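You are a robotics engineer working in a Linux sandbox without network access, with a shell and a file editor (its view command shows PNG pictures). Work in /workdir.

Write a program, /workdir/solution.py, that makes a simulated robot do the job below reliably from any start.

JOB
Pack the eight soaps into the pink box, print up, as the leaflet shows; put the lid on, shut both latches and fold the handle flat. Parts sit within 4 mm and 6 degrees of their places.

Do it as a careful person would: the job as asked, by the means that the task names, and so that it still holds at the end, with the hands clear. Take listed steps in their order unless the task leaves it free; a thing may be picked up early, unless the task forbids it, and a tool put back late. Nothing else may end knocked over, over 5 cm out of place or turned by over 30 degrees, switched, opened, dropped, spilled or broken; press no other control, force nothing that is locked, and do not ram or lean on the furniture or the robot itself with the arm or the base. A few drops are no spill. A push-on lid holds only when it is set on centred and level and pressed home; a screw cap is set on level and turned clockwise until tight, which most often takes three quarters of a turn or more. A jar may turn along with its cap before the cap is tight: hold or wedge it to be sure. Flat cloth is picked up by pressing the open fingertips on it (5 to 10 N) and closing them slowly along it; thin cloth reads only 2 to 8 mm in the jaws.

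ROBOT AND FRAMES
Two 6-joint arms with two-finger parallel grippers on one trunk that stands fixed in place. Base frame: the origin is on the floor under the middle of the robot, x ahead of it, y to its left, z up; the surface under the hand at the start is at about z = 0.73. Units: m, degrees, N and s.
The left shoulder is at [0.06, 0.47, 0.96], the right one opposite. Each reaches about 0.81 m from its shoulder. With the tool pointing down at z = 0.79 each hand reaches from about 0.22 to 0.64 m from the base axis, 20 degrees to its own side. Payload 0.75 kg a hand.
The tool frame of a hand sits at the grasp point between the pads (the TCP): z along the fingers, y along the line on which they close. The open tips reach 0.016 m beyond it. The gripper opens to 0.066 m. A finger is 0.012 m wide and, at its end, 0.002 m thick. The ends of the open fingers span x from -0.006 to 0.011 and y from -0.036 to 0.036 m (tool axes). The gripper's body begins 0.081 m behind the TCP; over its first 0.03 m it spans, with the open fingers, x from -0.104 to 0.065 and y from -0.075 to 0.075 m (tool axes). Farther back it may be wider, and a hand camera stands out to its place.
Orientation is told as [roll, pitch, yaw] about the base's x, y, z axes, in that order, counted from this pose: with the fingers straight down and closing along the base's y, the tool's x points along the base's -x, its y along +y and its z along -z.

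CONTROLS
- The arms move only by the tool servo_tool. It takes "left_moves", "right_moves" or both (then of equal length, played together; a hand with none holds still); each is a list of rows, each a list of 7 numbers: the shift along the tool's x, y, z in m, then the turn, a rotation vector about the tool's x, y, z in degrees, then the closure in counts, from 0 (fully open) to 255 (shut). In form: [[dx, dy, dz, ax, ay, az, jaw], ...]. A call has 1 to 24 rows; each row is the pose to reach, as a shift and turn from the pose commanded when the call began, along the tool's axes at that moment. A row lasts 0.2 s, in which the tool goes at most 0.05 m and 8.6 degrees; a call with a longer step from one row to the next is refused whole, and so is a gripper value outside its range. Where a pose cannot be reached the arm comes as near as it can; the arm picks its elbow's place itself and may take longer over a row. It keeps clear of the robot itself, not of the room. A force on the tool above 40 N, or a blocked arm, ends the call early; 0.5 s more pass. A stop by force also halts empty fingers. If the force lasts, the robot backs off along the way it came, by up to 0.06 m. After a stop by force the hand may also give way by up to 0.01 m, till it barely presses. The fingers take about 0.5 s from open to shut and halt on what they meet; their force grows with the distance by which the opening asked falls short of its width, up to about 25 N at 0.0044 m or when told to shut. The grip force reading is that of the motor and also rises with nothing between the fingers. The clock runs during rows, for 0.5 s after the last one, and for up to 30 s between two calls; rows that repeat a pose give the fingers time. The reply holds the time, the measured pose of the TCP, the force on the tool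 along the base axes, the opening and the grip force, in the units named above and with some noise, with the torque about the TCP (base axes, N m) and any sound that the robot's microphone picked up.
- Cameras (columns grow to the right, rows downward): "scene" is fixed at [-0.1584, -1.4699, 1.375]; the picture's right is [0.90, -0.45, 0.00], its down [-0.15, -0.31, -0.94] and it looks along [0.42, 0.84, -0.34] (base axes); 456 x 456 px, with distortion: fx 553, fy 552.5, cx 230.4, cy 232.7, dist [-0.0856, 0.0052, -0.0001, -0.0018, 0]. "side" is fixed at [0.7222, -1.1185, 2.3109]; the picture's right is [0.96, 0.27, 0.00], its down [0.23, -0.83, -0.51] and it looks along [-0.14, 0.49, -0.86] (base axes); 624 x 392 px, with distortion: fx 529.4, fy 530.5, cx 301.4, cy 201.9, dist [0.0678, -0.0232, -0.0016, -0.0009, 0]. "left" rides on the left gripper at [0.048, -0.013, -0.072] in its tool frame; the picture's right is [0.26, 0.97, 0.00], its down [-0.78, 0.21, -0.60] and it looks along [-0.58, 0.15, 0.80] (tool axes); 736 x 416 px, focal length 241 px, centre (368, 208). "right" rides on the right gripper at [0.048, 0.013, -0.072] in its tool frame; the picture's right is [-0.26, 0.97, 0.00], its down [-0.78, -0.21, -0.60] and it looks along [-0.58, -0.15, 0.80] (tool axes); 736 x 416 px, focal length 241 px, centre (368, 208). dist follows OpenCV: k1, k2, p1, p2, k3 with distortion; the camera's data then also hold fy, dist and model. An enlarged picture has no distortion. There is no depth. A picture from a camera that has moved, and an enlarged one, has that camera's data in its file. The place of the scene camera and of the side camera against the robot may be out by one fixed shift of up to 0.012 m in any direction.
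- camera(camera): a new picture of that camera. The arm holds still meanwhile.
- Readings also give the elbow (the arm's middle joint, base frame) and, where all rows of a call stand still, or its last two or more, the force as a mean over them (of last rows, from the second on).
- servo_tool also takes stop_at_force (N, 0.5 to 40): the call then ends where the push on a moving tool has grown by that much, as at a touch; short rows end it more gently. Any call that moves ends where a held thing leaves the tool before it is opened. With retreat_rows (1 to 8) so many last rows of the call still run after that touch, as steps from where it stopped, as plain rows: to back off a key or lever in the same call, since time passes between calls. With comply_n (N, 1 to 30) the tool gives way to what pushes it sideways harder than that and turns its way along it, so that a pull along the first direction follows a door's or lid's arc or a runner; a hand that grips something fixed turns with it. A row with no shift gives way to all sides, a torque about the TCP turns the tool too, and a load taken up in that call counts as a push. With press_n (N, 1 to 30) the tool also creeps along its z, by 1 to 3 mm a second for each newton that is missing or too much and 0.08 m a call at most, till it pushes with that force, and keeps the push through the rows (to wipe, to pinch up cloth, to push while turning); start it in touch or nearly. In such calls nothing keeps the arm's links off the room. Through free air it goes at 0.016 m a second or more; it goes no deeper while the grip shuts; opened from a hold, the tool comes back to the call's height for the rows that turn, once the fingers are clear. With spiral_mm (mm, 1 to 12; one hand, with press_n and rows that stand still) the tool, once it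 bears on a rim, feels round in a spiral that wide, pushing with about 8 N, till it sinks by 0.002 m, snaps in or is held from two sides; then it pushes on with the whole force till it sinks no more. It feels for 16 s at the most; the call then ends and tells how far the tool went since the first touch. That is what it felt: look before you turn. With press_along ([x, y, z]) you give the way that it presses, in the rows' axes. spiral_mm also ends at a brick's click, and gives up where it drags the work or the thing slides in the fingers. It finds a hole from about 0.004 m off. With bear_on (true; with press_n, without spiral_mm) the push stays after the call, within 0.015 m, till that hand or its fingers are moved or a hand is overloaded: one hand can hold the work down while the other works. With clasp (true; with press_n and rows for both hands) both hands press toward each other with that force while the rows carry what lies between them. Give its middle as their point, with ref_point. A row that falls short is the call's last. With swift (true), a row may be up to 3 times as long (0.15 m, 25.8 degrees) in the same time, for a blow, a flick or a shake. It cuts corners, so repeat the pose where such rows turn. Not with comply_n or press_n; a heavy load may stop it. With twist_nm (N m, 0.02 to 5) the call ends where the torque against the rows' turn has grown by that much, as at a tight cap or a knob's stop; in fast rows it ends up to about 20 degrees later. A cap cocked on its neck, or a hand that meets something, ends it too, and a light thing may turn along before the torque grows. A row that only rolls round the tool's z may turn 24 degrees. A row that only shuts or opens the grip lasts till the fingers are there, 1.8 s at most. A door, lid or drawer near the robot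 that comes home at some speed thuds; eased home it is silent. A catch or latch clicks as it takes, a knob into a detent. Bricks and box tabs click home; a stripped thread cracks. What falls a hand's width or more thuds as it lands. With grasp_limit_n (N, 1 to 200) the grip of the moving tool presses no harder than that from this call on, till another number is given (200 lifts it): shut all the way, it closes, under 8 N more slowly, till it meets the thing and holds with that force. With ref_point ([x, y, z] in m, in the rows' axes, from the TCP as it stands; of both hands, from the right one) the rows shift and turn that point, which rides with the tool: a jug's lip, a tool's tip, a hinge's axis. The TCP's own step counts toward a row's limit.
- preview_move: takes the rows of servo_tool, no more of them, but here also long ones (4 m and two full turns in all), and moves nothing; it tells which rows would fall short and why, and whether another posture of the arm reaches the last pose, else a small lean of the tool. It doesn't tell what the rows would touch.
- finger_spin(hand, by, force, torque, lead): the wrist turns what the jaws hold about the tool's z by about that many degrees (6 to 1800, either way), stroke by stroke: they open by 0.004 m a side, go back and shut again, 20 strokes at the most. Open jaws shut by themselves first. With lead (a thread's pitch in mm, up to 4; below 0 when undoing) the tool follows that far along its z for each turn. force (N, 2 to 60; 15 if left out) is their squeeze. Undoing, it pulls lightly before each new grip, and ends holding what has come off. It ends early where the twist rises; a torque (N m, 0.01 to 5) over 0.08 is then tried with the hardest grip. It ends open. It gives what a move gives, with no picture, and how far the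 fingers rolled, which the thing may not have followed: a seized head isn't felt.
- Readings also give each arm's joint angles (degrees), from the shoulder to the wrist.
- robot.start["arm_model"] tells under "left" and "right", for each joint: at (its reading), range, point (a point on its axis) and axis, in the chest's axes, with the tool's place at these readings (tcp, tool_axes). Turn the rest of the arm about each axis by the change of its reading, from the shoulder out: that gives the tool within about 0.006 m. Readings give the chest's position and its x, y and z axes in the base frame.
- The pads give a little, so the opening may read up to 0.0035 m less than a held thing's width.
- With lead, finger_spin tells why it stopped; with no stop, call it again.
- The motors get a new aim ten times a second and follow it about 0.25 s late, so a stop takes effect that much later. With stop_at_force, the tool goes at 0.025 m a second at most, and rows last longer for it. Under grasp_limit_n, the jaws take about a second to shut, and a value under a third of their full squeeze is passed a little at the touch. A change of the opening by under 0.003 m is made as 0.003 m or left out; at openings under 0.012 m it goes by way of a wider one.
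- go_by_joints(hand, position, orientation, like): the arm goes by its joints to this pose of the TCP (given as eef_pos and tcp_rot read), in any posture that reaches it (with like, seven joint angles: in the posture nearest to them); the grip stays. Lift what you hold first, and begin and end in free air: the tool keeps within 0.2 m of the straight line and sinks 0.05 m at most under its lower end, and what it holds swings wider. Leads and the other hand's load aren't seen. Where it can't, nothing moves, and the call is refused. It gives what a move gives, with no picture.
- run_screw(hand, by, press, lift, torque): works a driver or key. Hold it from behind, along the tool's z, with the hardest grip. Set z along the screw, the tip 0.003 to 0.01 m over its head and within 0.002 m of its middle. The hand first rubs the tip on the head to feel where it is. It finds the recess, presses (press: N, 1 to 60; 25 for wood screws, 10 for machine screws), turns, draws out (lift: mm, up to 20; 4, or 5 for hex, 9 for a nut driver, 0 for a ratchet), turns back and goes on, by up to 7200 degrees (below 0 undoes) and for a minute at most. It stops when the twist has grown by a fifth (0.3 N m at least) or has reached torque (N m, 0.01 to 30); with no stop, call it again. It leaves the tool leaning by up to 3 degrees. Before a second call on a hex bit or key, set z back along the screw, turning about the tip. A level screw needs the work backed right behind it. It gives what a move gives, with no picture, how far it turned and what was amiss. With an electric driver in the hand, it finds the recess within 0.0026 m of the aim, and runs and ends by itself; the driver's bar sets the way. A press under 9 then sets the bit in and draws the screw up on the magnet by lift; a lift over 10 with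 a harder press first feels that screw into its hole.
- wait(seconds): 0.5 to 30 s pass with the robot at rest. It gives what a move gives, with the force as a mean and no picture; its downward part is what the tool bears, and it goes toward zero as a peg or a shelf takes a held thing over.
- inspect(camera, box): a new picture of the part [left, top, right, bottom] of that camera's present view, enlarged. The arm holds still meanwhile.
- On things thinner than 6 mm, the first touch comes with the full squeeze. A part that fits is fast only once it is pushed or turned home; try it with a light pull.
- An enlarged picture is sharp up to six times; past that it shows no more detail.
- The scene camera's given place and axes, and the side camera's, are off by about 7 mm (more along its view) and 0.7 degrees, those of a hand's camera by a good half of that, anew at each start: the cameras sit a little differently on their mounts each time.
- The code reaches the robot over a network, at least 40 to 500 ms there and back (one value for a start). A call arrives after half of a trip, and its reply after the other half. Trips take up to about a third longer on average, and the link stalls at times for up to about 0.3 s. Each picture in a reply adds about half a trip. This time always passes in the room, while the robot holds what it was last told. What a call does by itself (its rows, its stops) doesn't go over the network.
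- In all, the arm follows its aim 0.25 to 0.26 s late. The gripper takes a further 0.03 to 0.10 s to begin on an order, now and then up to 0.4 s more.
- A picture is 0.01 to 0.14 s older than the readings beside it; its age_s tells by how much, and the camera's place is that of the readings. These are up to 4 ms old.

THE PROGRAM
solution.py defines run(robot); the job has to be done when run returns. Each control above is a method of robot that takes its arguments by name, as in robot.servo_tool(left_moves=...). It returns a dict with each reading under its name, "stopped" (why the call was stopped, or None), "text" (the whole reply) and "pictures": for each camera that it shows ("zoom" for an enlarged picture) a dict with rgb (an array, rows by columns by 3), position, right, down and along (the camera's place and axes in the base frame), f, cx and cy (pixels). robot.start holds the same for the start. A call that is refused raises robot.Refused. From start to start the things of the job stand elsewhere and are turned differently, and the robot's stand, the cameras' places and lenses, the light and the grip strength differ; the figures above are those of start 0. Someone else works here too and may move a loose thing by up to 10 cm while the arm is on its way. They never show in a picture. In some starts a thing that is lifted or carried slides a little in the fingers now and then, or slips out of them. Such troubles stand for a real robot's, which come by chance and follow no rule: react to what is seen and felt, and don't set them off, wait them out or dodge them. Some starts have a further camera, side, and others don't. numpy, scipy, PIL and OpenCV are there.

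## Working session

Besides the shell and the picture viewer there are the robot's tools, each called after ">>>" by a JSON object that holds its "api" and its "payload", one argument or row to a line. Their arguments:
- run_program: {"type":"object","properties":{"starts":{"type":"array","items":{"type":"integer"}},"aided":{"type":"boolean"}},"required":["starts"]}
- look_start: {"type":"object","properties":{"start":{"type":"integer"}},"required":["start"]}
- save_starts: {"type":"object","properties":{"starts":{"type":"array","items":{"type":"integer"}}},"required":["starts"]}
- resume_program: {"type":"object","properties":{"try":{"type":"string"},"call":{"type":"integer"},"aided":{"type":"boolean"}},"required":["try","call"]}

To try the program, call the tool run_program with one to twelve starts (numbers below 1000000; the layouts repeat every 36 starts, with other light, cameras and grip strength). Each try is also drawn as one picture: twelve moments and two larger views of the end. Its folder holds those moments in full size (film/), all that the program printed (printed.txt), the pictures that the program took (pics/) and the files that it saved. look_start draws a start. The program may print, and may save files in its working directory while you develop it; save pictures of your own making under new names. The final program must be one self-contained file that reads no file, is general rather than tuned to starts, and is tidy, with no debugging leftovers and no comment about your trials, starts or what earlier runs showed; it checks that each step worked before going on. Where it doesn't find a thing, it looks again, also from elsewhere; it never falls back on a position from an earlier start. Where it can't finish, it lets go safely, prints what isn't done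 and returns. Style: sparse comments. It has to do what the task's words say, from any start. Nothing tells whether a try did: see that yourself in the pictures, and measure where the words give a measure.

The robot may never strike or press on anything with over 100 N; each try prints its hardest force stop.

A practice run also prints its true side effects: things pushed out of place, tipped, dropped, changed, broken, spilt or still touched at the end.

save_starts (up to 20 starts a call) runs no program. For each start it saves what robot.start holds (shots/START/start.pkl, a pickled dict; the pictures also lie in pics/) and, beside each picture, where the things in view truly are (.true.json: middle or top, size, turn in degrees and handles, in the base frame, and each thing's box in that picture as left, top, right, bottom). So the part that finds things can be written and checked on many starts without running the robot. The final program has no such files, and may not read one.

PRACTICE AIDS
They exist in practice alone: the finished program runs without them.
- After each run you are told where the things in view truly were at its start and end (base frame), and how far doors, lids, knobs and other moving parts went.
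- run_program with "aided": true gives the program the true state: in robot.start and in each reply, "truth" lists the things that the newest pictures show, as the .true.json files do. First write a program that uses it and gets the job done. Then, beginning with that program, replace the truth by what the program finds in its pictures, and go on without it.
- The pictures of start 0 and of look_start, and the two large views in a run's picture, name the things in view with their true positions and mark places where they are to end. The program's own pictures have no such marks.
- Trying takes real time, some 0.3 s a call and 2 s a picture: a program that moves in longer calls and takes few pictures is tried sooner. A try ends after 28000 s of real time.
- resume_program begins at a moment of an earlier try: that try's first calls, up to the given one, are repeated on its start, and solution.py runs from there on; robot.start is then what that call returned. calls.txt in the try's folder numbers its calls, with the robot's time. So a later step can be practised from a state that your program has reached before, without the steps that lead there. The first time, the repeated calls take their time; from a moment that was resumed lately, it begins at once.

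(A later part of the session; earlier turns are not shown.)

```bash
cd /workdir/dev; cat src/f_plan.py; cat src/k_run.py
```

```text
# ---------------------------------------------------------------- making room and bringing things into reach

HOVER = shift(0, 0, 0.045)
WORK_Y = (-0.86, 0.4)
EFFORT = {'red': 3, 'green': 3, 'cream': 3, 'lid': 4, 'box': 7, 'leaflet': np.inf}
ELBOW_ROOM = {'box': 0.018, 'lid': 0.008, 'leaflet': 0.01, **dict.fromkeys(SOAP, 0.003)}


class Hold:
    """A way to take hold of a thing: to carry it, to drag it by its top, or to slide it by its rim."""

    def __init__(self, how, hand, grip, cost, opening=OPEN, last_grip=None):
        self.how, self.hand, self.grip, self.cost, self.opening = how, hand, grip, cost, opening
        self.points, self.last_grip = gripper_points(opening), grip if last_grip is None else last_grip

    def grips(self, count):
        return between(self.grip, self.last_grip, np.linspace(0, 1, count))


class Move:
    def __init__(self, thing, hold, goal, cost, blockers, volume):
        self.thing, self.hold, self.goal, self.cost = thing, hold, goal, cost
        self.blockers, self.volume = blockers, volume


def either_way(how, hands, grips, opening=OPEN):
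    return [Hold(how, hand, turn('z', flip) @ grip, cost, opening)
            for hand in hands for grip, cost in grips for flip in (0, 180)]


SOAP_HOLDS = either_way('carry', HANDS, [(grip_pose(tilt, offset, 0.017), 1 + tilt / 60 - 20 * offset)
                                         for tilt, offset in ((0, 0), (15, 0), (30, 0), (40, -0.012))])
LID_HOLDS = either_way('carry', ['right'], [(shift(z=0.055) @ grip_pose(tilt, 0, 0.016), 1 + tilt / 30)
                                            for tilt in (0, 12, 25)], 0.04)
BOX_HOLDS = either_way('slide', ['right'], [(shift(x, y, BOX_HEIGHT) @ grip_pose(tilt, 0, 0.014), 1 + tilt / 40 + 5 * abs(x))
                                            for x in (-0.06, 0, 0.06) for y in (-0.09, 0.09) for tilt in (0, 20)], 0.045)


# Lean, how far toward the near end, roll and turn aside. Leaning by over 42 degrees, the tips need their broad side.
DRAG_STYLES = [(*style, aside) for style in ((-15, 0, 0), (15, 0, 0), (30, 0, 0), (37, 0.02, 0), (41, 0.05, 0), (48, 0.05, 90))
               for aside in (0, -25, 25, -50, 50) if abs(aside) < 50 or style[0] < 0]


def drag_holds(T):
    """Fingertips on a soap's top. For a far one they lean and take its near end, then straighten on the way."""
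    holds = []
    for hand, (tilt, nearer, roll, aside) in itertools.product(HANDS, DRAG_STYLES):
        away = unit(apply(inv(T), [SHOULDER[hand]])[0] * [-1, -1, 0])
        heading = turn('z', np.arctan2(away[1], away[0]) / DEG + aside)
        spot = pose(np.clip(-nearer * away, [-0.028, -0.003, 0], [0.028, 0.003, 0])) @ heading @ shift(-0.004)
        first, last = spot @ turn('y', -np.array([tilt, min(tilt, 22)])) @ DOWN @ turn('z', roll) @ inv(TIP)
        holds.append(Hold('drag', hand, first, 2.5 + (abs(tilt) + roll / 2) / 60 + abs(aside) / 100, 0 if roll else 0.02, last))
    return holds


class Planner:
    def __init__(self, estimate, layout, front, failures=()):
        self.estimate, self.layout, self.front, self.failures = estimate, layout, front, failures

    def holds(self, thing):
        if thing.kind in SOAP:
            return SOAP_HOLDS + drag_holds(self.layout[thing])
        return LID_HOLDS if thing.kind == 'lid' else BOX_HOLDS

    def reach_cost(self, hold, tools):
        """For each row of tool poses: nothing if well within reach, endless if not all are reached."""
        cost = np.full(len(tools), np.inf)
        near = (joints(hold.hand, tools)[..., 2] > -6).all(1)
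        if near.any():
            q = self.estimate.joints(hold.hand, tools[near], 0.2)
            margin = np.min([joint_margin(q) - 2, q[..., 1] - (13 if hold.how == 'drag' else 10), q[..., 2] - 15,
                             1000 * body_gap(hold.hand, q, hold.points) - 5], (0, 2))
            smooth = (np.ptp(q[..., 3:], axis=1) < 170).all(1) | (tools.shape[1] < 3)
            cost[near] = np.where((margin > 0) & smooth, 0.5 * ramp(-margin, -15, 0), np.inf)
        for T in self.failures:
            cost += 1.5 * (norm(tools[:, 0] - T).max(1) < 0.2) * (norm(tools[:, 0, :3, 3] - T[:3, 3]) < 0.015)
        return cost

    def holding(self, hold, ways, others):
        """Cost and things in the way of the gripper, for each row of the thing's poses."""
        tools = ways @ hold.grips(ways.shape[1])
        if hold.how == 'carry':
            tools = np.concatenate([tools, HOVER @ tools], 1)
        cost = self.reach_cost(hold, tools)
        fine, blocked = np.isfinite(cost), np.zeros((len(ways), len(others)), bool)
        if fine.any():
            points = apply(tools[fine, :ways.shape[1]], hold.points).reshape(fine.sum(), -1, 3)
            room = gaps(others, points)
            blocked[fine] = room < [ELBOW_ROOM[thing.kind] for thing in others]
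            cost[fine] += 0.5 * ramp(-room.min(1), -0.015, 0)
        return cost, blocked

    def gripping(self, places, holds, others, fixed=()):
        """Cost of, things in the way of, and choice of the best of these holds at each place."""
        costs, blocks = zip(*(self.holding(hold, places[:, None], others) for hold in holds))
        costs = np.array(costs) + np.array([[hold.cost] for hold in holds])
        best = (costs + self.effort(np.array(blocks), others, fixed)).argmin(0)
        each = np.arange(len(places))
        return costs[best, each], np.array(blocks)[best, each], best

    @staticmethod
    def effort(blocked, others, fixed):
        return np.where(blocked, [np.inf if thing in fixed else EFFORT[thing.kind] for thing in others], 0).sum(-1)

    def places(self, thing, xs, ys, yaws):
        places = flat(*grid(xs, ys, yaws).T, thing.table_z)
        a, b = PRISMS[thing.kind][0][:2]
        feet = apply(places, grid([-a, a], [-b, b], [0]) * 0.75)
        return places[(feet[..., 0].min(1) > self.front) & (feet[..., 1].min(1) > WORK_Y[0])
                      & (feet[..., 1].max(1) < WORK_Y[1])]

    def moves(self, thing, holds, goals, cost=0.0, blocked=False, fixed=()):
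        """The best moves to any of these goals, one for each set of things in the way."""
        here, others, body = self.layout[thing], without(self.layout, thing), SPACE[thing.kind]
        if not len(goals):
            return []
        room = gaps(others, apply(goals, body))
        cost = cost + 0.6 * ramp(-room.min(1), -0.03, -0.01) + norm(goals[:, :2, 3] - here[:2, 3])
        blocked = blocked | (room < 0.01)
        usable = np.isfinite(cost + self.effort(blocked, others, fixed))
        goals, cost, blocked, found, swept = goals[usable], cost[usable], blocked[usable], {}, None
        for hold in holds if len(goals) else []:
            start_cost, start_blocked = self.holding(hold, here[None, None], others)
            if not np.isfinite(start_cost + self.effort(start_blocked, others, fixed))[0]:
                continue
            if hold.how == 'carry':
                ways, in_way = goals[:, None], blocked | start_blocked
            else:
                if swept is None:
                    swept = np.stack([between(here, goal, np.linspace(0, 1, 9)) for goal in goals])
                    room = np.min([gaps(others, apply(swept[:, i], body)) for i in range(1, 9)], 0)
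                    brushed = room < np.minimum(0.008, gaps(others, apply(here, body)) - 0.001)
                ways, in_way = swept[:, ::2], blocked | brushed
            way_cost, way_blocked = self.holding(hold, ways, others)
            in_way = in_way | way_blocked
            total = cost + hold.cost + start_cost + way_cost + self.effort(in_way, others, fixed)
            if hold.how == 'drag':
                total += np.where(np.abs(wrap(yaw_of(goals) - yaw_of(here))) < 1, 0, np.inf)
            for i in np.argsort(total)[:60]:
                blockers = tuple(itertools.compress(others, in_way[i]))
                if total[i] < (found[blockers].cost if blockers in found else np.inf):
                    way = np.stack([here, goals[i]]) if hold.how == 'carry' else swept[i]
                    volume = np.concatenate([apply(way @ hold.grips(len(way)), hold.points), apply(way, body)], 1)
                    found[blockers] = Move(thing, hold, goals[i], total[i], blockers, volume.reshape(-1, 3))
        return sorted(found.values(), key=lambda move: move.cost)

    def nearby(self, thing):
        x, y, yaw = *self.layout[thing][:2, 3], yaw_of(self.layout[thing])
        steps = np.array([-0.2, -0.16, -0.125, -0.095, -0.07, -0.045, -0.02, 0, 0.02, 0.045, 0.07, 0.1, 0.14, 0.2])
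        if thing.kind in SOAP:
            return self.places(thing, x + steps[:-3], y + steps, [yaw])
        return self.places(thing, x + steps[1:-2:2], y + steps[1::2], yaw + np.array([0, -25, 25, -60, 60]))

    def clearing(self, thing, pending=()):
        """Moves that take a thing out of the way of the pending moves, to where it can be taken again."""
        goals, others = self.nearby(thing), without(self.layout, thing)
        if thing.kind in SOAP:
            spread_out = self.places(thing, np.arange(0.27, 0.6, 0.04), np.arange(-0.75, 0.4, 0.04), [0, 90])
            goals = np.concatenate([goals, spread_out])
        for move in (move for move in pending if move.thing is not thing):
            volume = move.volume[move.volume[:, 2] < thing.table_z + PRISMS[thing.kind][-1][-1] + 0.03]
            volume = np.unique(np.round(volume / 0.008), axis=0) * 0.008
            if len(goals) and len(volume):
                goals = goals[gaps({thing: np.eye(4)}, apply(inv(goals), volume))[:, 0] > 0.018]
        if not len(goals):
            return []
        later = {**others, **{move.thing: move.goal for move in pending if move.thing.kind == 'box'}}
        fixed = [move.thing for move in pending if move.thing.kind != 'box' or len(pending) > 1]
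        if thing.kind == 'box':
            return self.moves(thing, BOX_HOLDS, goals, fixed=fixed)
        cost, blocked, _ = self.gripping(goals, SOAP_HOLDS if thing.kind in SOAP else LID_HOLDS, later, fixed)
        cost += self.effort(blocked, later, fixed + [other for other in later if other.kind == 'box'])
        return self.moves(thing, self.holds(thing), goals, cost - 1, fixed=fixed)

    def first_step(self, moves, pending=()):
        """The best of these moves if its way is free, else a move that helps to free it."""
        for move in moves[:4 if not pending else 2]:
            if not move.blockers:
                return move
            for blocker in move.blockers if len(pending) < 3 else ():
                step = self.first_step(self.clearing(blocker, (*pending, move)), (*pending, move))
                if step:
                    return step
        return None

    def taking(self, thing, holds, fixed):
        """The move, without a goal, of picking a thing up where it lies."""
        here, others = self.layout[thing], without(self.layout, thing)
        cost, blocked, choice = self.gripping(here[None], holds, others, fixed)
        cost, hold = (cost + self.effort(blocked, others, fixed))[0] - 1, holds[choice[0]]
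        blockers = tuple(itertools.compress(others, blocked[0]))
        return [Move(thing, hold, None, cost, blockers, apply(here @ hold.grip, hold.points))] if cost < np.inf else []

    def toward_pick(self, soaps, holds, fixed):
        """The next move toward picking up one of these soaps with one of these holds."""
        moves = [move for soap in soaps for move in self.taking(soap, holds, fixed)]
        if all(move.blockers for move in moves):
            for soap in soaps:
                others = without(self.layout, soap)
                goals = np.concatenate([self.nearby(soap), self.places(
                    soap, np.arange(0.27, 0.47, 0.02), np.arange(-0.12, 0.13, 0.02), np.arange(0, 360, 30))])
                cost, blocked, _ = self.gripping(goals, holds, others, fixed)
                moves += self.moves(soap, self.holds(soap), goals, cost - 1, blocked, fixed)
                if not self.taking(soap, SOAP_HOLDS, list(others)):
                    for move in self.clearing(soap):
                        move.cost += 1.5
                        moves += [move] if move.hold.how == 'drag' and not set(move.blockers) & set(fixed) else []
        return self.first_step(sorted(moves, key=lambda move: move.cost))

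    def stranded(self, soap, box, place):
        """Whether the box, standing at this place, would keep both arms from a soap."""
        fixed = {thing: T for thing, T in self.layout.items() if thing is soap or thing.kind == 'leaflet'}
        then, now = (Planner(self.estimate, {**fixed, box: T}, self.front) for T in (place, self.layout[box]))
        if then.taking(soap, SOAP_HOLDS, [box]):
            return False
        return bool(now.taking(soap, SOAP_HOLDS, [box])) or all(move.blockers for move in then.clearing(soap))

    def toward_box_place(self, box, goals, cost):
        """The next move toward having the box at the best of these places."""
        moves = self.moves(box, BOX_HOLDS, goals, cost)[:4]
        for move in moves:
            stranded = tuple(thing for thing in self.layout if thing.kind in SOAP and thing not in move.blockers
                             and self.stranded(thing, box, move.goal))
            move.blockers, move.cost = stranded + move.blockers, move.cost + 5 * len(stranded)
        return self.first_step(sorted(moves, key=lambda move: move.cost))


# ---------------------------------------------------------------- the job

class Job(Closing):
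    def steps(self):
        """Each step's name, whether it is still to do, and the action that works on it."""
        return (('freeing the hands', any(arm.held for arm in self.arms.values()), self.recover),
                ('finding the things', not self.surveyed, self.survey),
                ('packing the soaps', not self.lid.packed and bool(self.unfinished_slots()), self.pack_next),
                ('putting the lid on', not self.lid.packed, self.put_lid),
                ('seating the lid', not self.seated, self.check_lid),
                ('shutting the latches', bool(self.open_ends), self.shut_latch),
                ('folding the handle', not self.folded, self.fold_handle))

    def attempt(self, action):
        try:
            action()
            return True
        except (Setback, self.robot.Refused, np.linalg.LinAlgError) as setback:
            print('Setback:', setback)
            return False

    def work(self):
        setbacks = 0
        while setbacks < 10:
            actions = [action for _, to_do, action in self.steps() if to_do]
            if not actions:
                break
            if self.attempt(actions[0]):
                setbacks, self.attempted = 0, []
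                checkpoint(self)  # DEBUG
            else:
                setbacks += 1
                self.attempt(self.recover)
        for arm in self.arms.values():
            if arm.held:
                self.attempt(lambda: self.let_go(arm))
            self.attempt(lambda: arm.travel(PARKED[arm.hand], self.layout()))
        left = [name for name, to_do, _ in self.steps() if to_do]
        left += ['centring a ' + name for name in self.off_centre]
        print('Not done: ' + ', '.join(left) if left else 'The box is packed and shut.')


def run(robot):
    Job(robot).work()
```

```bash
cd /workdir/dev; cat src/g_look.py
```

```text
# ---------------------------------------------------------------- looking

EDGES = {'box': box_edges, 'lid': lid_edges, 'closed': closed_edges}
# What a thing looks like from above: its colour, its half sizes and their height in its frame.
TOPS = {'box': ('box', RIM_OUT[:2], 0.14), 'lid': ('lid', LID_OUT[:2], 0.013), 'closed': ('lid', LID_OUT[:2], 0.152),
        **{kind: (kind, size[:2] / 2, 0) for kind, size in SOAP.items()}}
FACE = {kind: grid(np.linspace(-0.42, 0.42, 6) * size[0], np.linspace(-0.4, 0.4, 3) * size[1], [0])
        for kind, size in SOAP.items()}
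FACE['box'], FACE['lid'] = outline_points(RIM_OUT, BOX_HEIGHT, 5, 3, 1)[0], outline_points(LID_OUT, 0.013, 5, 3, 1)[0]
LEAST_PART = {'box': 0.2, 'lid': 0.4, 'red': 0.4, 'green': 0.4, 'cream': 0.4}
CLEAR_RAY = (0, -0.47, 1)
PARKED = {'left': flat(0.3, 0.42, -10, 1.04) @ DOWN, 'right': flat(0.3, -0.55, 0, 1.04) @ DOWN}
SQUARE = {'left': [-15, -35], 'right': [15, 35]}
LOOKOUTS = (('left', 0.27, 0.22), ('left', 0.42, 0.2), ('left', 0.58, 0.2), ('right', 0.3, -0.15), ('right', 0.47, -0.1),
            ('right', 0.64, -0.2), ('right', 0.6, -0.6), ('right', 0.45, -0.65), ('right', 0.3, -0.62))


class Scene:
    """The things on the table and the means to keep track of them."""

    def __init__(self, robot):
        self.robot, self.estimate = robot, Estimate()
        self.arms = {hand: Arm(robot, hand, self.estimate) for hand in HANDS}
        self.box, self.lid, self.leaflet = map(self.estimate.new_thing, ('box', 'lid', 'leaflet'))
        self.soaps = [self.estimate.new_thing(kind) for kind in ['red'] * 4 + ['green', 'cream'] * 2]
        self.things, self.pose = [self.box, self.lid, *self.soaps], self.estimate.pose
        self.front, self.busy, self.surveyed, self.patches = 1.0, None, False, []

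    def held(self):
        return [arm.held for arm in self.arms.values() if arm.held]

    def loose(self):
        return [thing for thing in self.things if thing not in self.held() and not thing.packed]

    def over_box(self, point):
        return outline_distance(apply(inv(self.pose(self.box)), [point]), RIM_IN)[0] < 0

    def layout(self, *leave_out):
        layout = {thing: self.pose(thing) for thing in self.loose() if thing.found}
        if self.lid.packed:
            layout[self.lid] = up(LID_SEAT) @ self.pose(self.box)
        layout[self.leaflet] = (self.pose(self.leaflet) if self.leaflet.found else flat(0.6, 0.16, 0)) @ LEANING
        return without(layout, *leave_out)

    def shape(self, thing):
        return 'closed' if thing is self.box and self.lid.packed else thing.kind

    def take(self, hand):
        """The arm to work with, once the other is out of its way."""
        if self.busy != hand:
            other = self.arms['left' if hand == 'right' else 'right']
            other.travel(PARKED[other.hand], self.layout())
        self.busy = hand
        return self.arms[hand]

    def viewpoint(self, arm, point, distance, yaws=None, tilts=(-10, 3, 15, 28, 40), ray=CLEAR_RAY):
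        away = point - SHOULDER[arm.hand]
        yaws = np.arctan2(away[1], away[0]) / DEG + np.array([0, 25, -25]) if yaws is None else yaws
        for more, tilt, yaw in itertools.product((0, 0.05, 0.1, 0.16), tilts, yaws):
            T = turn('z', yaw) @ turn('y', -tilt) @ DOWN
            T[:3, 3] = point - apply(T @ arm.mount, [unit(np.array(ray)) * (distance + more)])[0]
            q = arm.joints_for(T)
            if min(joint_margin(q), q[2] - 15) > 2 and arm.room(T, self.layout()) > 0.02:
                return T
        raise Setback(f'the {arm.hand} arm has no place to look from')

    def look_at(self, arm, point, distance, *choices):
        arm.travel(self.viewpoint(arm, np.asarray(point), distance, *choices), self.layout())
        return self.observe(arm)

    def calibrate(self, arm, point):
        """Finds the camera's seat from the fingers in its picture, and its white balance from the table."""
        arm.travel(self.viewpoint(arm, np.array(point), 0.38), self.layout())
        fits, nominal = [], camera_mount(arm.hand)
        for opening in (0.042, OPEN, 0.05, 0.034, OPEN):
            arm.fingers(opening)
            view = arm.picture()
            sighting = see_fingers(view, nominal, arm.gap)
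            if sighting and sighting.match > 0.7:
                fits.append(to_twist(inv(sighting.T @ nominal)))
            agreeing = [fit for fit in fits if norm((fit - fits[-1])[:3]) < 0.001]
            if len(agreeing) > 1 and opening == OPEN:
                arm.mount = nominal @ from_twist(np.mean(agreeing, 0))
                view.hide_fingers(arm.mount, arm.gap)
                colours, seen = view.rectify(view.rgb, inv(arm.tool @ arm.mount) @ flat(0.52, -0.22, 0), (125, 45), 0.01)
                colours = colours[seen > 0] + 1
                grey = np.median(colours / colours.mean(1, keepdims=True), 0)
                arm.balance = arm.balance / grey
                return
        raise Setback(f'the {arm.hand} camera does not show its fingers clearly')

    def camera(self, view):
        return self.estimate.tool(view.hand, view.q, view.load) @ view.mount

    def visible(self, view, thing):
        """The part of a thing's upper face that this picture should show well."""
        camera, points = self.camera(view), apply(self.pose(thing), FACE[thing.kind])
        local, rays = apply(inv(camera), points), camera[:3, 3] - points
        shown = ((sample(view.free, view.project(local)) > 0.99) & (local[:, 2] > 0.02)
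                 & (unit(rays)[:, 2] > (0.55 if thing.kind in SOAP else 0.42)) & (norm(rays) < (0.5 if thing.kind in SOAP else 0.65)))
        if thing.packed:
            above = [other for other in self.soaps if other.packed and other.known and other.z > thing.z + 0.02
                     and norm((self.pose(other) - self.pose(thing))[:2, 3]) < 0.045]
            line = points[:, None] + rays[:, None] * np.linspace(0, 1, 25)[:, None]
            shown &= (wall_gap(apply(inv(self.pose(self.box)), line)) > 0) & (not above)
        return shown.mean()

    def box_moved(self, before):
        """Moves what is packed along with the box, whose two ends look alike."""
        if (inv(before) @ self.pose(self.box))[0, 0] < 0:
            self.estimate.x[self.box.slots[2]] += 180
        for soap in self.soaps:
            if soap.packed:
                self.estimate.put(soap, self.pose(self.box) @ inv(before) @ self.pose(soap), doubt=(0.005, 0.005, 2))

    def accept(self, view, thing, sighting):
        """Takes in a sighting of a thing: where it was, level at a new place, or propped up on something."""
        estimate, before, seen = self.estimate, self.pose(thing), self.camera(view) @ sighting.T
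        if not (thing.known and thing.lean is None and estimate.update(thing, view, sighting)):
            saved = estimate.x.copy(), estimate.P.copy(), thing.lean
            estimate.put(thing, seen)
            if not estimate.update(thing, view, sighting):
                propped = 5 < tilt_of(seen) < 50 or (abs(seen[2, 3] - thing.z) > 0.012 and tilt_of(seen) < 50)
                if not (propped and thing.kind in SOAP and sighting.match > 0.75 and sighting.seen > 0.6):
                    estimate.x, estimate.P, thing.lean = saved
                    return False
                thing.lean = inv(self.pose(thing)) @ seen
            if thing is self.box:
                self.box_moved(before)
        for other in self.soaps:
            # Two soaps can't lie in one place.
            if thing.kind in SOAP and norm((self.pose(other) - self.pose(thing))[:3, 3] * [1, 1, 1.5]) < 0.036:
                other.known &= other in self.held()
        thing.found = thing.known = True
        view.sightings[thing] = sighting
        return True

    def refresh(self, view, thing):
        T = inv(self.camera(view)) @ self.pose(thing)
        if thing.kind in SOAP:
            sighting = see_soap(view, thing.kind, T) or see_soap(view, thing.kind, T, 0.026, np.arange(-24, 25, 6))
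        else:
            sighting = follow_outline(view, T, EDGES[self.shape(thing)])
        return bool(sighting) and self.accept(view, thing, sighting)

    def glance(self, arm, thing, T):
        """Looks at a thing from T, and from a little aside if glare or the fingers hide it there."""
        for aside in T @ pose([(0, 0, 0), (0.03, 0, -0.04), (0.02, 0.035, -0.075), (0.02, -0.035, -0.075)]):
            room, least = (arm.room(place, self.layout()) for place in (aside, T))
            if joint_margin(arm.joints_for(aside)) > -3 and room >= min(least, 0.015):
                arm.travel(aside, self.layout())
                if abs(arm.gap - arm.opening) > 0.004 and not arm.held:
                    arm.fingers(arm.opening)
                view = self.observe(arm)
                if thing in view.sightings or self.refresh(view, thing):
                    return view
        thing.known = False
        raise Setback(f'the {thing.name} is not where it was')

    def scan(self, view, things, z):
        """Searches a picture at this height for things of one kind that aren't where they were thought to be."""
        kind, shape, before = things[0].kind, self.shape(things[0]), self.camera(view)
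        colour, half, top = TOPS[shape]
        blobs = find_blobs(view, before, colour, half, z + top, *((6, 0.012) if kind in SOAP else (2, 0.03)))
        self.patches += [(score, kind, (x, y)) for x, y, _, score in blobs if score > 0.3]
        for x, y, yaw, _ in sorted(blobs, key=lambda blob: norm(blob[:2] - before[:2, 3]) * (kind in SOAP)):
            T = inv(before) @ flat(x, y, yaw, z)
            if kind in SOAP:
                sighting = see_soap(view, kind, T, 0.014, np.add.outer([0, 180], [-12, -6, 0, 6, 12]).ravel())
            else:
                sighting = see_outline(view, T, EDGES[shape], (24, 16, 12, 8, 6, 4, 3, 3))
            if not sighting or sighting.seen < 0.5 or norm(sighting.T[:3, 3]) > 0.65:
                continue
            place = (self.camera(view) @ sighting.T)[:3, 3]
            if things[0].packed and not self.over_box(place):
                continue
            away = {thing: norm((self.pose(thing)[:3, 3] - place) * [1, 1, 2 * thing.packed]) for thing in things}
            options = ([thing for thing in things if thing.known and away[thing] < 0.045]
                       or [thing for thing in things if not thing.known])
            if options and min(options, key=away.get) not in view.sightings:
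                self.accept(view, min(options, key=away.get), sighting)

    def observe(self, arm):
        """Takes a picture and brings all that it shows up to date."""
        view = arm.picture()
        view.hide_fingers(arm.mount, arm.gap)
        view.sightings, view.grasp = {}, None
        if arm.held:
            kind, T = arm.held.kind, inv(arm.mount) @ arm.grasp
            if kind in SOAP:
                sighting = see_soap(view, kind, T, 0.01) or see_soap(view, kind, T @ shift(z=-0.008), 0.03)
            else:
                sighting = see_nearest(view, T, lid_edges)
                if sighting:
                    # Only the long edges show, so the lid is taken to hang from the same spot of its handle.
                    pinch = apply(inv(arm.mount), [[TIP[0, 3], 0, 0.002]])
                    sighting.T = sighting.T @ shift((apply(inv(sighting.T), pinch) - apply(inv(T), pinch))[0, 0])
            if sighting:
                arm.grasp = view.grasp = arm.mount @ sighting.T
            view.hide(apply(inv(arm.mount) @ arm.grasp, BODY[kind]), 5)
        self.check(view, [self.box])
        if not self.lid.packed:
            self.check(view, [soap for soap in self.soaps if soap.packed and self.box.known])
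            free = view.free.copy()
            if self.box.known:
                view.hide(apply(inv(self.camera(view)) @ self.pose(self.box), BODY['box']), 2)
            self.check(view, [thing for thing in self.loose() if thing is not self.box])
            view.free = free
        return view

    def check(self, view, things):
        for thing in things:
            if thing.known:
                self.estimate.loosen(thing, (0.0001, 0.0001, 0.03))
                part = 0.5 if self.shape(thing) == 'closed' else self.visible(view, thing)
                if part > LEAST_PART[thing.kind] and not self.refresh(view, thing) and not thing.packed:
                    thing.known = part < (0.6 if thing is self.box else 0.9)
        for lost in {thing.kind: thing for thing in things if not thing.known}.values():
            for rise in (0, 0.03, -0.03) if lost.packed else (0,):
                if not lost.known:
                    self.scan(view, [thing for thing in things if thing.kind == lost.kind], lost.z + rise)

    def find_leaflet(self, view):
        """The foot of the leaflet is where a wide bright sheet begins behind the bare table."""
        best, cell = (0.2, None), 0.005
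        for yaw in np.arange(-12, 13, 2):
            T = flat(0.68, 0.16, yaw)
            bright, seen = view.rectify(colour_map(view, 'leaflet'), inv(self.camera(view)) @ T, (151, 81), cell)
            kernel = np.pad(np.ones((84, 5), np.float32), ((0, 0), (5, 0)), constant_values=-1)
            kernel = np.pad(kernel, ((6, 6), (0, 0)))
            kernel[:6, 5:] = kernel[-6:, 5:] = -1
            score = cv2.filter2D((bright - 0.5) * seen, -1, kernel / 420, borderType=cv2.BORDER_CONSTANT)
            _, top, _, (column, row) = cv2.minMaxLoc(score)
            best = max(best, (top, T @ shift((column - 40.5) * cell, (row - 75) * cell)), key=lambda item: item[0])
        if best[1] is not None and best[0] > 0.4:
            self.estimate.put(self.leaflet, best[1])
            self.leaflet.found = True

    def look_round(self, thing, place, sides=3):
        """Looks for a thing of this kind at a place from one side after the other, since glare can hide it."""
        point = np.array([*place, thing.table_z + TOPS[self.shape(thing)][2]])
        hands = sorted(HANDS, key=lambda hand: norm(SHOULDER[hand] - point) - 0.1 * (hand == self.busy))
        missing = [other for other in self.things if other.kind == thing.kind and not other.known]
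        for hand, tilts in [(hands[0], (0, 12, 25, 40)), (hands[0], (38, 25)), (hands[1], (10, 25, 40))][:sides]:
            try:
                T = self.viewpoint(self.arms[hand], point, 0.27 if thing.kind in SOAP else 0.33, None, tilts)
            except Setback:
                continue
            self.take(hand).travel(T, self.layout())
            self.observe(self.arms[hand])
            if any(other.known for other in missing):
                return

    def unexplained(self, kinds, visited):
        """Patches of colour, best first, that lie at no known thing and have not been visited."""
        known = {thing: T for thing, T in self.layout().items() if thing.known or thing is self.leaflet}
        return [(kind, place) for _, kind, place in sorted(self.patches, reverse=True)
                if kind in kinds and 0.18 < place[0] < 0.75 and all(norm(np.subtract(place, other)) > 0.06 for other in visited)
                and gaps(known, np.array([[*place, TABLE + 0.02]])).min() > 0.012]

    def search(self, things):
        """Looks for these things where they last were, at patches of their colour, and from all round."""
        for thing in things:
            if thing.found and not thing.known:
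                self.look_round(thing, self.pose(thing)[:2, 3], 1)
        lookouts, visited = list(itertools.product((False, True), LOOKOUTS)), []
        while missing := {thing.kind: thing for thing in things if not thing.known}:
            patches = self.unexplained(missing, visited)
            if patches and len(visited) < 3 + (2 * len(LOOKOUTS) - len(lookouts)) // 2:
                kind, place = patches[0]
                visited.append(place)
                self.look_round(missing[kind], place)
            elif lookouts:
                again, (hand, x, y) = lookouts.pop(0)
                self.look_at(self.take(hand), (x + 0.06 * again, y, TABLE + 0.03), 0.36, None if again else SQUARE[hand])
            else:
                raise Setback('not found: ' + ', '.join(thing.name for thing in missing.values()))
        if all(thing.known for thing in self.loose()):
            self.patches = []

    def survey(self):
        """Finds everything; seeing things from several postures also tells the arms' errors."""
        self.calibrate(self.take('right'), (0.42, -0.27, 0.82))
        self.observe(self.arms['right'])
        self.search([self.box])
        arm = self.take('right')
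        for yaw in (-25, 60):
            self.look_at(arm, self.pose(self.box)[:3, 3] + [0, 0, BOX_HEIGHT], 0.25, [yaw, 20])
        self.look_at(arm, (0.48, -0.6, TABLE), 0.4)
        arm = self.take('left')
        self.calibrate(arm, (0.42, 0.14, 0.78))
        # The soaps look alike, so the left arm takes its bearings from the box first.
        self.look_at(arm, (0.38, 0.0, TABLE + 0.03), 0.36, [-50])
        self.look_at(arm, (0.42, 0.14, 0.78), 0.38)
        self.look_at(arm, (0.27, 0.22, TABLE + 0.03), 0.36, SQUARE['left'])
        for point, yaws in (((0.58, 0.18), [-15, 0]), ((0.66, 0.1), [-25])):
            if not self.leaflet.found:
                self.find_leaflet(self.look_at(arm, (*point, TABLE + 0.03), 0.36, yaws))
        self.search(self.loose())
        self.front = min(apply(self.pose(thing), prism_points(*PRISMS[thing.kind][0]))[:, 0].min() for thing in self.loose())
        self.surveyed = True
```

```bash
cd /workdir/dev; cat src/h_handle.py src/i_pack.py
```

```text
# ---------------------------------------------------------------- moving things about

def grip_width(thing):
    return SOAP[thing.kind][1] if thing.kind in SOAP else 0.0065


class Handling(Scene):
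    def __init__(self, robot):
        super().__init__(robot)
        self.attempted, self.failures = [], []

    def approach(self, thing, hold, height=0.045):
        """Hovers over a thing until a fresh picture finds it right under the hand."""
        arm = self.take(hold.hand)
        arm.opening, self.attempted = hold.opening, [self.pose(thing) @ hold.grip]
        for _ in range(3):
            planned = self.pose(thing)
            self.glance(arm, thing, up(height) @ planned @ hold.grip)
            change = to_twist(inv(planned) @ self.pose(thing))
            if norm(change[:2]) > 0.02 or abs(change[5]) > 12 * DEG:
                raise Setback(f'the {thing.name} lies elsewhere')
            if norm(change[:2]) < 0.008:
                break
        T = self.pose(thing) @ hold.grip
        if arm.room(T, self.layout(thing)) < 0:
            raise Setback(f'something is in the way at the {thing.name}')
        return arm, T

    def lower(self, arm, T, point=TIP, slack=0.002):
        """Goes down to T; False if something holds the tool up."""
        arm.line(T, step=0.012)
        for _ in range(3):
            high = arm.miss(T, point)[2]
            if high < slack or high > 0.007 or arm.pressed:
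                break
            arm.line(up(-0.001) @ T)
        return arm.miss(T, point)[2] < slack + 0.002

    def grasp(self, arm, thing, T, lift):
        """Goes down round a thing, shuts the fingers on it and lifts it."""
        top = apply(self.pose(thing), BODY[thing.kind])[:, 2].max()
        above = up(top + 0.007 - apply(T, gripper_points(arm.opening))[:, 2].min()) @ T
        arm.line(above, learn=True)
        arm.settle(above)
        if not self.lower(arm, T):
            raise Setback(f'a finger landed on the {thing.name}')
        opening = arm.opening
        arm.fingers(0)
        if not -0.005 < arm.gap - grip_width(thing) < 0.003:
            arm.fingers(opening)
            raise Setback(f'the fingers missed the {thing.name}')
        arm.held, arm.grasp, thing.packed = thing, inv(arm.tool) @ self.pose(thing), False
        arm.line(up(lift) @ arm.tool, step=0.012)
        self.check_held(arm)

    def pick(self, thing, hold):
        arm, T = self.approach(thing, hold)
        self.grasp(arm, thing, T, 0.04)
        return arm

    def check_held(self, arm):
        """Looks at what the hand holds, and at what else is in view."""
        view = self.observe(arm)
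        if view.grasp is None:
            arm.fingers(0)
            if not -0.005 < arm.gap - grip_width(arm.held) < 0.003:
                raise Setback(f'the {arm.held.name} has slipped')
            view = self.observe(arm)
        return view

    def release(self, arm, z):
        thing, T = arm.held, arm.tool @ arm.grasp
        arm.fingers(OPEN if thing.kind in SOAP else 0.04)
        arm.held = None
        middle = apply(T, [[0, 0, (TABLE - thing.table_z) / 2]])[0]
        self.estimate.put(thing, flat(*middle[:2], yaw_of(T)), z, (0.004, 0.004, 3))

    def set_down(self, arm, goal):
        arm.travel(up(0.035) @ goal @ inv(arm.grasp), self.layout())
        self.observe(arm)
        self.lower(arm, up(-0.0005) @ goal @ inv(arm.grasp), arm.grasp)
        self.release(arm, arm.held.table_z)
        arm.line(HOVER @ arm.tool, step=0.015)

    def put_aside(self, arm):
        """Sets what the hand holds down on the nearest free place."""
        thing, layout, here = arm.held, self.layout(), arm.tool @ arm.grasp
        planner = Planner(self.estimate, layout, self.front)
        goals = planner.places(thing, np.arange(0.27, 0.62, 0.03), np.arange(-0.75, 0.35, 0.03),
                               yaw_of(here) + np.arange(-90, 91, 45))
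        cost, blocked = planner.holding(Hold('carry', arm.hand, inv(arm.grasp), 0), goals[:, None], layout)
        room = gaps(layout, apply(goals, SPACE[thing.kind])).min(1)
        cost += norm(goals[:, :2, 3] - here[:2, 3]) + 2 * ramp(-room, -0.04, -0.01) + 10 * (blocked.any(1) | (room < 0.01))
        if cost.min() > 10:
            raise Setback(f'no free place for the {thing.name}')
        self.set_down(arm, goals[cost.argmin()])

    def carry(self, move):
        self.set_down(self.pick(move.thing, move.hold), move.goal)

    def slide(self, move):
        """Pinches the box's rim and slides the box along the table."""
        hold = move.hold
        arm, T = self.approach(self.box, hold)
        arm.line(up(0.02) @ T, learn=True)
        arm.settle(up(0.02) @ T, across=0.0015)
        self.lower(arm, T)
        arm.fingers(0)
        before = self.pose(self.box)
        grip = inv(before) @ arm.tool
        try:
            if not 0.006 < arm.gap < 0.02:
                raise Setback('the fingers missed the rim')
            arm.line(*between(before, move.goal, np.linspace(0.25, 1, 4)) @ grip, step=0.015)
        finally:
            self.estimate.put(self.box, arm.tool @ inv(grip), doubt=(0.01, 0.01, 5))
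            self.box_moved(before)
            arm.fingers(hold.opening)
        arm.line(HOVER @ arm.tool)
        self.look_in_box(arm)

    def drag(self, move):
        """Presses the fingertips on a thing and draws it along the table."""
        thing, hold = move.thing, move.hold
        arm, T = self.approach(thing, hold, 0.035)
        arm.line(up(0.012) @ T, learn=True)
        arm.settle(up(0.012) @ T, across=0.002, tries=3)
        force = 9 + tilt_of(T @ DOWN) / 8
        arm.press(T, force / 2)
        arm.press(up(arm.miss(T)[2]) @ T, force)
        start, way = self.pose(thing), (move.goal - self.pose(thing))[:3, 3] * [1, 1, 0]
        steps, height = int(norm(way) / 0.04) + 1, arm.miss(T)[2]
        print('pressing', (arm.miss(T) * 1000).round(1), arm.force, arm.q.round(), (arm.command - arm.q).round(1))  # DEBUG
        for part, grip in zip(np.arange(1, steps + 1) / steps, hold.grips(steps + 1)[1:]):
            arm.press(up(height) @ pose(part * way + 0.006 * unit(way)) @ start @ grip, force)
            print('dragging', (arm.miss(T) * 1000).round(1), arm.force)  # DEBUG
            if arm.miss(T)[2] < height - 0.008:
                break
            height = arm.miss(T)[2]
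            self.estimate.put(thing, pose(arm.miss(T)) @ start, doubt=(0.02, 0.02, 15))
        arm.line(HOVER @ up(height - arm.miss(T)[2]) @ arm.tool)
        self.glance(arm, thing, arm.tool)
        if (self.pose(thing) - start)[:3, 3] @ unit(way) < 0.3 * norm(way):
            raise Setback(f'the {thing.name} does not follow the fingers')

    def make(self, move):
        print('move', move.thing.kind, move.hold.how, move.hold.hand, self.pose(move.thing)[:2, 3].round(3), move.goal[:2, 3].round(3), yaw_of(move.goal).round())  # DEBUG
        {'carry': self.carry, 'slide': self.slide, 'drag': self.drag}[move.hold.how](move)

    def planner(self):
        self.search([thing for thing in self.loose() if not thing.known])
        return Planner(self.estimate, self.layout(), self.front, self.failures)

    def fetch(self, kind, holds):
        """Gets a thing of this kind into the right hand, making room and handing it over as needed."""
        for _ in range(10):
            planner = self.planner()
            move = planner.toward_pick([thing for thing in self.loose() if thing.kind == kind], holds, [self.box])
            if not move:
                break
            if move.goal is None:
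                return self.pick(move.thing, move.hold)
            self.make(move)
        raise Setback(f'no {NAMES[kind]} comes within reach')

    def box_view(self, arm, distance, aside):
        box = self.pose(self.box)
        yaw = wrap(yaw_of(box) - 90, 180) + 15 + aside
        return self.viewpoint(arm, box[:3, 3] + [0, 0, BOX_HEIGHT], distance, [yaw], (-10, 0, 10, 20), (-0.08, -0.27, 1))

    def look_in_box(self, arm, distance=0.22, aside=0):
        box = self.pose(self.box)
        view = self.glance(arm, self.box, self.box_view(arm, distance, aside))
        if arm.held and norm((self.pose(self.box) - box)[:2, 3]) > 0.015:
            raise Setback('the box has been moved')
        return view

    def back_off(self, arm):
        """Draws the hand straight up from between things."""
        points = apply(arm.tool, arm.points())
        near = gaps({self.box: self.pose(self.box)}, points)[0] < 0.01
        rise = TABLE + (BOX_HEIGHT + 0.025 if near else 0.07) - points[:, 2].min()
        if rise > 0.005:
            arm.go([arm.raised(arm.q, part * rise) for part in (0.33, 0.67, 1)], learn=False)

    def let_go(self, arm):
        """As a last resort, lowers what the hand holds onto whatever lies beneath."""
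        while (high := apply(arm.tool, arm.points())[:, 2].min() - TABLE) > 0.004 and not arm.pressed:
            if not self.lower(arm, up(-min(high, 0.015)) @ arm.tool):
                break
        self.release(arm, arm.held.table_z)
        self.back_off(arm)

    def write_off(self, arm):
        """What the hand held has fallen and has to be found again."""
        thing, arm.held = arm.held, None
        self.estimate.put(thing, arm.tool @ arm.grasp, thing.table_z)
        thing.known = False

    def recover(self):
        """Frees both hands after a setback; the hold that was last tried is avoided from now on."""
        self.failures, self.attempted = self.failures + self.attempted, []
        for arm in self.arms.values():
            if arm.held:
                arm.fingers(0)
                if arm.gap < max(grip_width(arm.held) - 0.008, 0.0015):
                    self.write_off(arm)
            self.back_off(arm)
            if arm.held:
                self.observe(arm)
                self.put_aside(arm)


# ---------------------------------------------------------------- packing

BOX_VIEWS = ((0.22, 0), (0.17, 30), (0.19, -30), (0.26, 0))
SLOT_PITCH = 0.071
SLOTS = [('red', -1), ('red', 1), ('green', 0)] * 2 + [('cream', -1), ('cream', 1)]


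def slot_pose(index):
    """Where a soap belongs, in the box's frame."""
    column = SLOTS[index][1]
    top = BOX_FLOOR + sum(SOAP[kind][2] for kind, other in SLOTS[:index + 1] if other == column)
    return shift(column * SLOT_PITCH, 0, top) @ turn('z', 90)


def slot_grip(index):
    """In the first layer the hand leans, so that its cameras clear the rim and the walls."""
    return grip_pose(15, 0.016, 0.013) if index < 2 else grip_pose(9, 0.007, 0.013) if index == 2 else grip_pose(0, 0, 0.015)


def rocked(kind, roll, pitch):
    """A soap tipped about its middle and raised to stand on its lowest edge."""
    middle = up(-SOAP[kind][2] / 2)
    T = turn('y', pitch) @ turn('x', roll)
    half = SOAP[kind] / 2 - 0.003
    return up(np.abs(T[..., 2, :3]) @ half - half[2]) @ middle @ T @ inv(middle)


def handy(box):
    """Whether the right arm can fill a box that stands so, and the arms can reach its latches."""
    x, y, askew = box[..., 0, 3], box[..., 1, 3], wrap(yaw_of(box) - 90, 180)
    left_end = np.stack([x - 0.33 * np.sin(askew * DEG), y + 0.33 * np.cos(askew * DEG)], -1)
    return ((0.36 < x) & (x < 0.535) & (-0.335 < y) & (y < -0.2) & (np.abs(askew) < 17)
            & (norm(left_end - SHOULDER['left'][:2]) < 0.592))


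class Packing(Handling):
    def __init__(self, robot):
        super().__init__(robot)
        self.tries = [0] * len(SLOTS)

    @property
    def filled(self):
        return {soap.slot: soap for soap in self.soaps if soap.packed}

    def station_box(self):
        """Brings the box to where both arms can work on it, its long side toward the robot."""
        for _ in range(14):
            planner = self.planner()
            soaps = [soap for soap in self.loose() if soap.kind in SOAP]
            if handy(self.pose(self.box)) and (self.filled or not any(
                    planner.stranded(soap, self.box, self.pose(self.box)) for soap in soaps)):
                return
            goals = planner.places(self.box, np.arange(0.38, 0.53, 0.02), np.arange(-0.32, -0.21, 0.02),
                                   [82, 90, 98, -82, -90, -98])
            goals = goals[handy(shift(0.015, -0.012) @ goals)]
            cost = 12 * norm(goals[:, :2, 3] - [0.43, -0.27]) + np.abs(wrap(yaw_of(goals) - 95, 180)) / 20
            move = planner.toward_box_place(self.box, goals, cost)
            if not move:
                break
            self.make(move)
        raise Setback('no room for the box')

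    def placing_pose(self, arm, slot):
        """The tool's pose that sets the held soap in this slot, as level as the walls allow."""
        kind, box = arm.held.kind, self.pose(self.box)
        slot = max((slot, slot @ turn('z', 180)), key=lambda T: -(box @ T @ inv(arm.grasp))[0, 0])
        angles = grid(np.arange(-18.0, 19), np.arange(-6.0, 7, 2))
        tools = slot @ rocked(kind, *angles.T) @ inv(arm.grasp)
        room = wall_gap(apply(tools, gripper_points(OPEN)))
        best = (np.abs(angles) @ [1, 3] + 4000 * np.maximum(0.0045 - room, 0)).argmin()
        print('placing', angles[best], room[best].round(4))  # DEBUG
        if room[best] < 0.0005:
            raise Setback(f'the {arm.held.name} sits badly in the fingers')
        return box @ tools[best]

    def set_in(self, arm, slot):
        """Lowers the held soap to this place in the box and lets go."""
        soap, top = arm.held, TABLE + slot[2, 3]
        middle = up(-SOAP[soap.kind][2] / 2)
        T = self.placing_pose(arm, slot)
        rise = min((arm.tool @ arm.grasp)[2, 3], TABLE + BOX_HEIGHT + 0.025 + SOAP[soap.kind][2]) - top
        arm.line(up(rise) @ T, up(0.011) @ T, learn=True)
        for _ in range(3):
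            grasp = arm.grasp
            arm.settle(up(0.003) @ T, grasp @ middle, 0.0007, 0.002)
            self.check_held(arm)
            if (np.abs(to_twist(inv(grasp) @ arm.grasp)) > spread(0.0008, 1.5)).any():
                T = self.placing_pose(arm, slot)
            miss = arm.miss(T, arm.grasp @ middle)
            print('settled', (miss * 1000).round(1), arm.force)  # DEBUG
            if norm(miss[:2]) < 0.0016 and miss[2] < 0.006:
                break
        if miss[2] > 0.008:
            raise Setback(f'the {soap.name} does not go down')
        soap.packed = True
        self.release(arm, top)
        # Seen from here and then from above with the rim, the soap tells the arm's error deep in the box.
        self.observe(arm)
        arm.line(up(TABLE + BOX_HEIGHT + 0.04 - top) @ arm.tool, step=0.015)

    def misfit(self, index):
        """How far a packed soap lies from its slot, as a part of what the job allows."""
        off = inv(self.pose(self.box) @ slot_pose(index)) @ self.pose(self.filled[index])
        return max(norm(off[:3, 3]) / 0.004, abs(wrap(yaw_of(off), 180)) / 6, tilt_of(off) / 6)

    def write_off(self, arm):
        thing = arm.held
        super().write_off(arm)
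        if thing.slot is not None and self.over_box(self.pose(thing)[:3, 3]):
            thing.packed, thing.z = True, TABLE + slot_pose(thing.slot)[2, 3]

    def see_packed(self, soap):
        """Looks into the box, from other places too if need be, till this soap shows."""
        arm = self.take('right')
        arm.opening = OPEN
        for distance, aside in BOX_VIEWS:
            if soap in self.look_in_box(arm, distance, aside).sightings:
                return
            soap.known = False
        soap.packed, soap.z = False, soap.table_z
        raise Setback(f'a {soap.name} is not seen in the box')

    def regrip(self, soap):
        """Takes hold of a soap in the box again."""
        arm, box, here = self.take('right'), self.pose(self.box), self.pose(soap)
        here = here @ turn('z', 180 * (here[0, 0] < 0))
        choices = grid(np.arange(-20, 21, 2), np.arange(0, 25, 3), np.arange(-0.01, 0.031, 0.005))
        roll, tilt, offset = choices.T
        tools = (here @ shift(offset, 0, -0.009 - 0.033 * np.abs(np.sin(roll * DEG)))
                 @ turn('x', roll) @ turn('y', -tilt) @ DOWN @ inv(TIP))
        points = apply(tools, gripper_points(OPEN))
        room = wall_gap(apply(inv(box), points))
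        others = {other: self.pose(other) for other in self.soaps if other.packed and other is not soap}
        if others:
            room = np.minimum(room, gaps(others, points).min(1) + 0.002)
        best = (np.abs(choices) @ [1, 0.3, 200] + 4000 * np.maximum(0.004 - room, 0)).argmin()
        print('regrip', choices[best], room[best])  # DEBUG
        if room[best] < 0:
            raise Setback(f'the fingers have no room at the {soap.name}')
        arm.opening = OPEN
        arm.travel(up(TABLE + BOX_HEIGHT + 0.04 - here[2, 3]) @ tools[best], self.layout())
        self.grasp(arm, soap, tools[best], 0.012)
        return arm

    def pack_next(self):
        """Sets the next soap in, or one that is out of place again, and looks at the result."""
        self.search([self.box])
        index = self.unfinished_slots()[0]
        slot = slot_pose(index)
        if index in self.filled:
            if not self.filled[index].known:
                return self.see_packed(self.filled[index])
            if self.tries[index] > 8:
                raise Setback(f'a {self.filled[index].name} does not stay in its place')
            self.tries[index] += 1
            arm = self.regrip(self.filled[index])
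        else:
            self.station_box()
            arm = self.fetch(SLOTS[index][0], either_way('carry', ['right'], [(slot_grip(index), 1)]))
            arm.held.slot = index
            self.look_in_box(arm, 0.19)
            if not self.filled:
                # Nothing guides the hand in the empty box, so the first soap goes by way of its middle.
                slot[0, 3], self.tries[index] = 0, -1
        self.set_in(arm, slot)
        self.see_packed(self.filled[index])
        off = inv(slot_pose(index)) @ inv(self.pose(self.box)) @ self.pose(self.filled[index])  # DEBUG
        print('PACKED', index, (off[:2, 3] * 1000).round(1), wrap(yaw_of(off), 180).round(1), 'true', true_off(self, index))  # DEBUG

    def unfinished_slots(self):
        def uncovered(index):
            return not any(other > index and SLOTS[other][1] == SLOTS[index][1] for other in self.filled)

        def allowed(index):
            tries = self.tries[index]
            return 2 if tries > 5 else min(0.65 + 0.08 * tries, 0.92) if index == max(self.filled) else 0.92

        askew = [index for index, soap in self.filled.items()
                 if uncovered(index) and (not soap.known or self.misfit(index) > allowed(index))]
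        return askew + [index for index in range(len(SLOTS)) if index not in self.filled]
```

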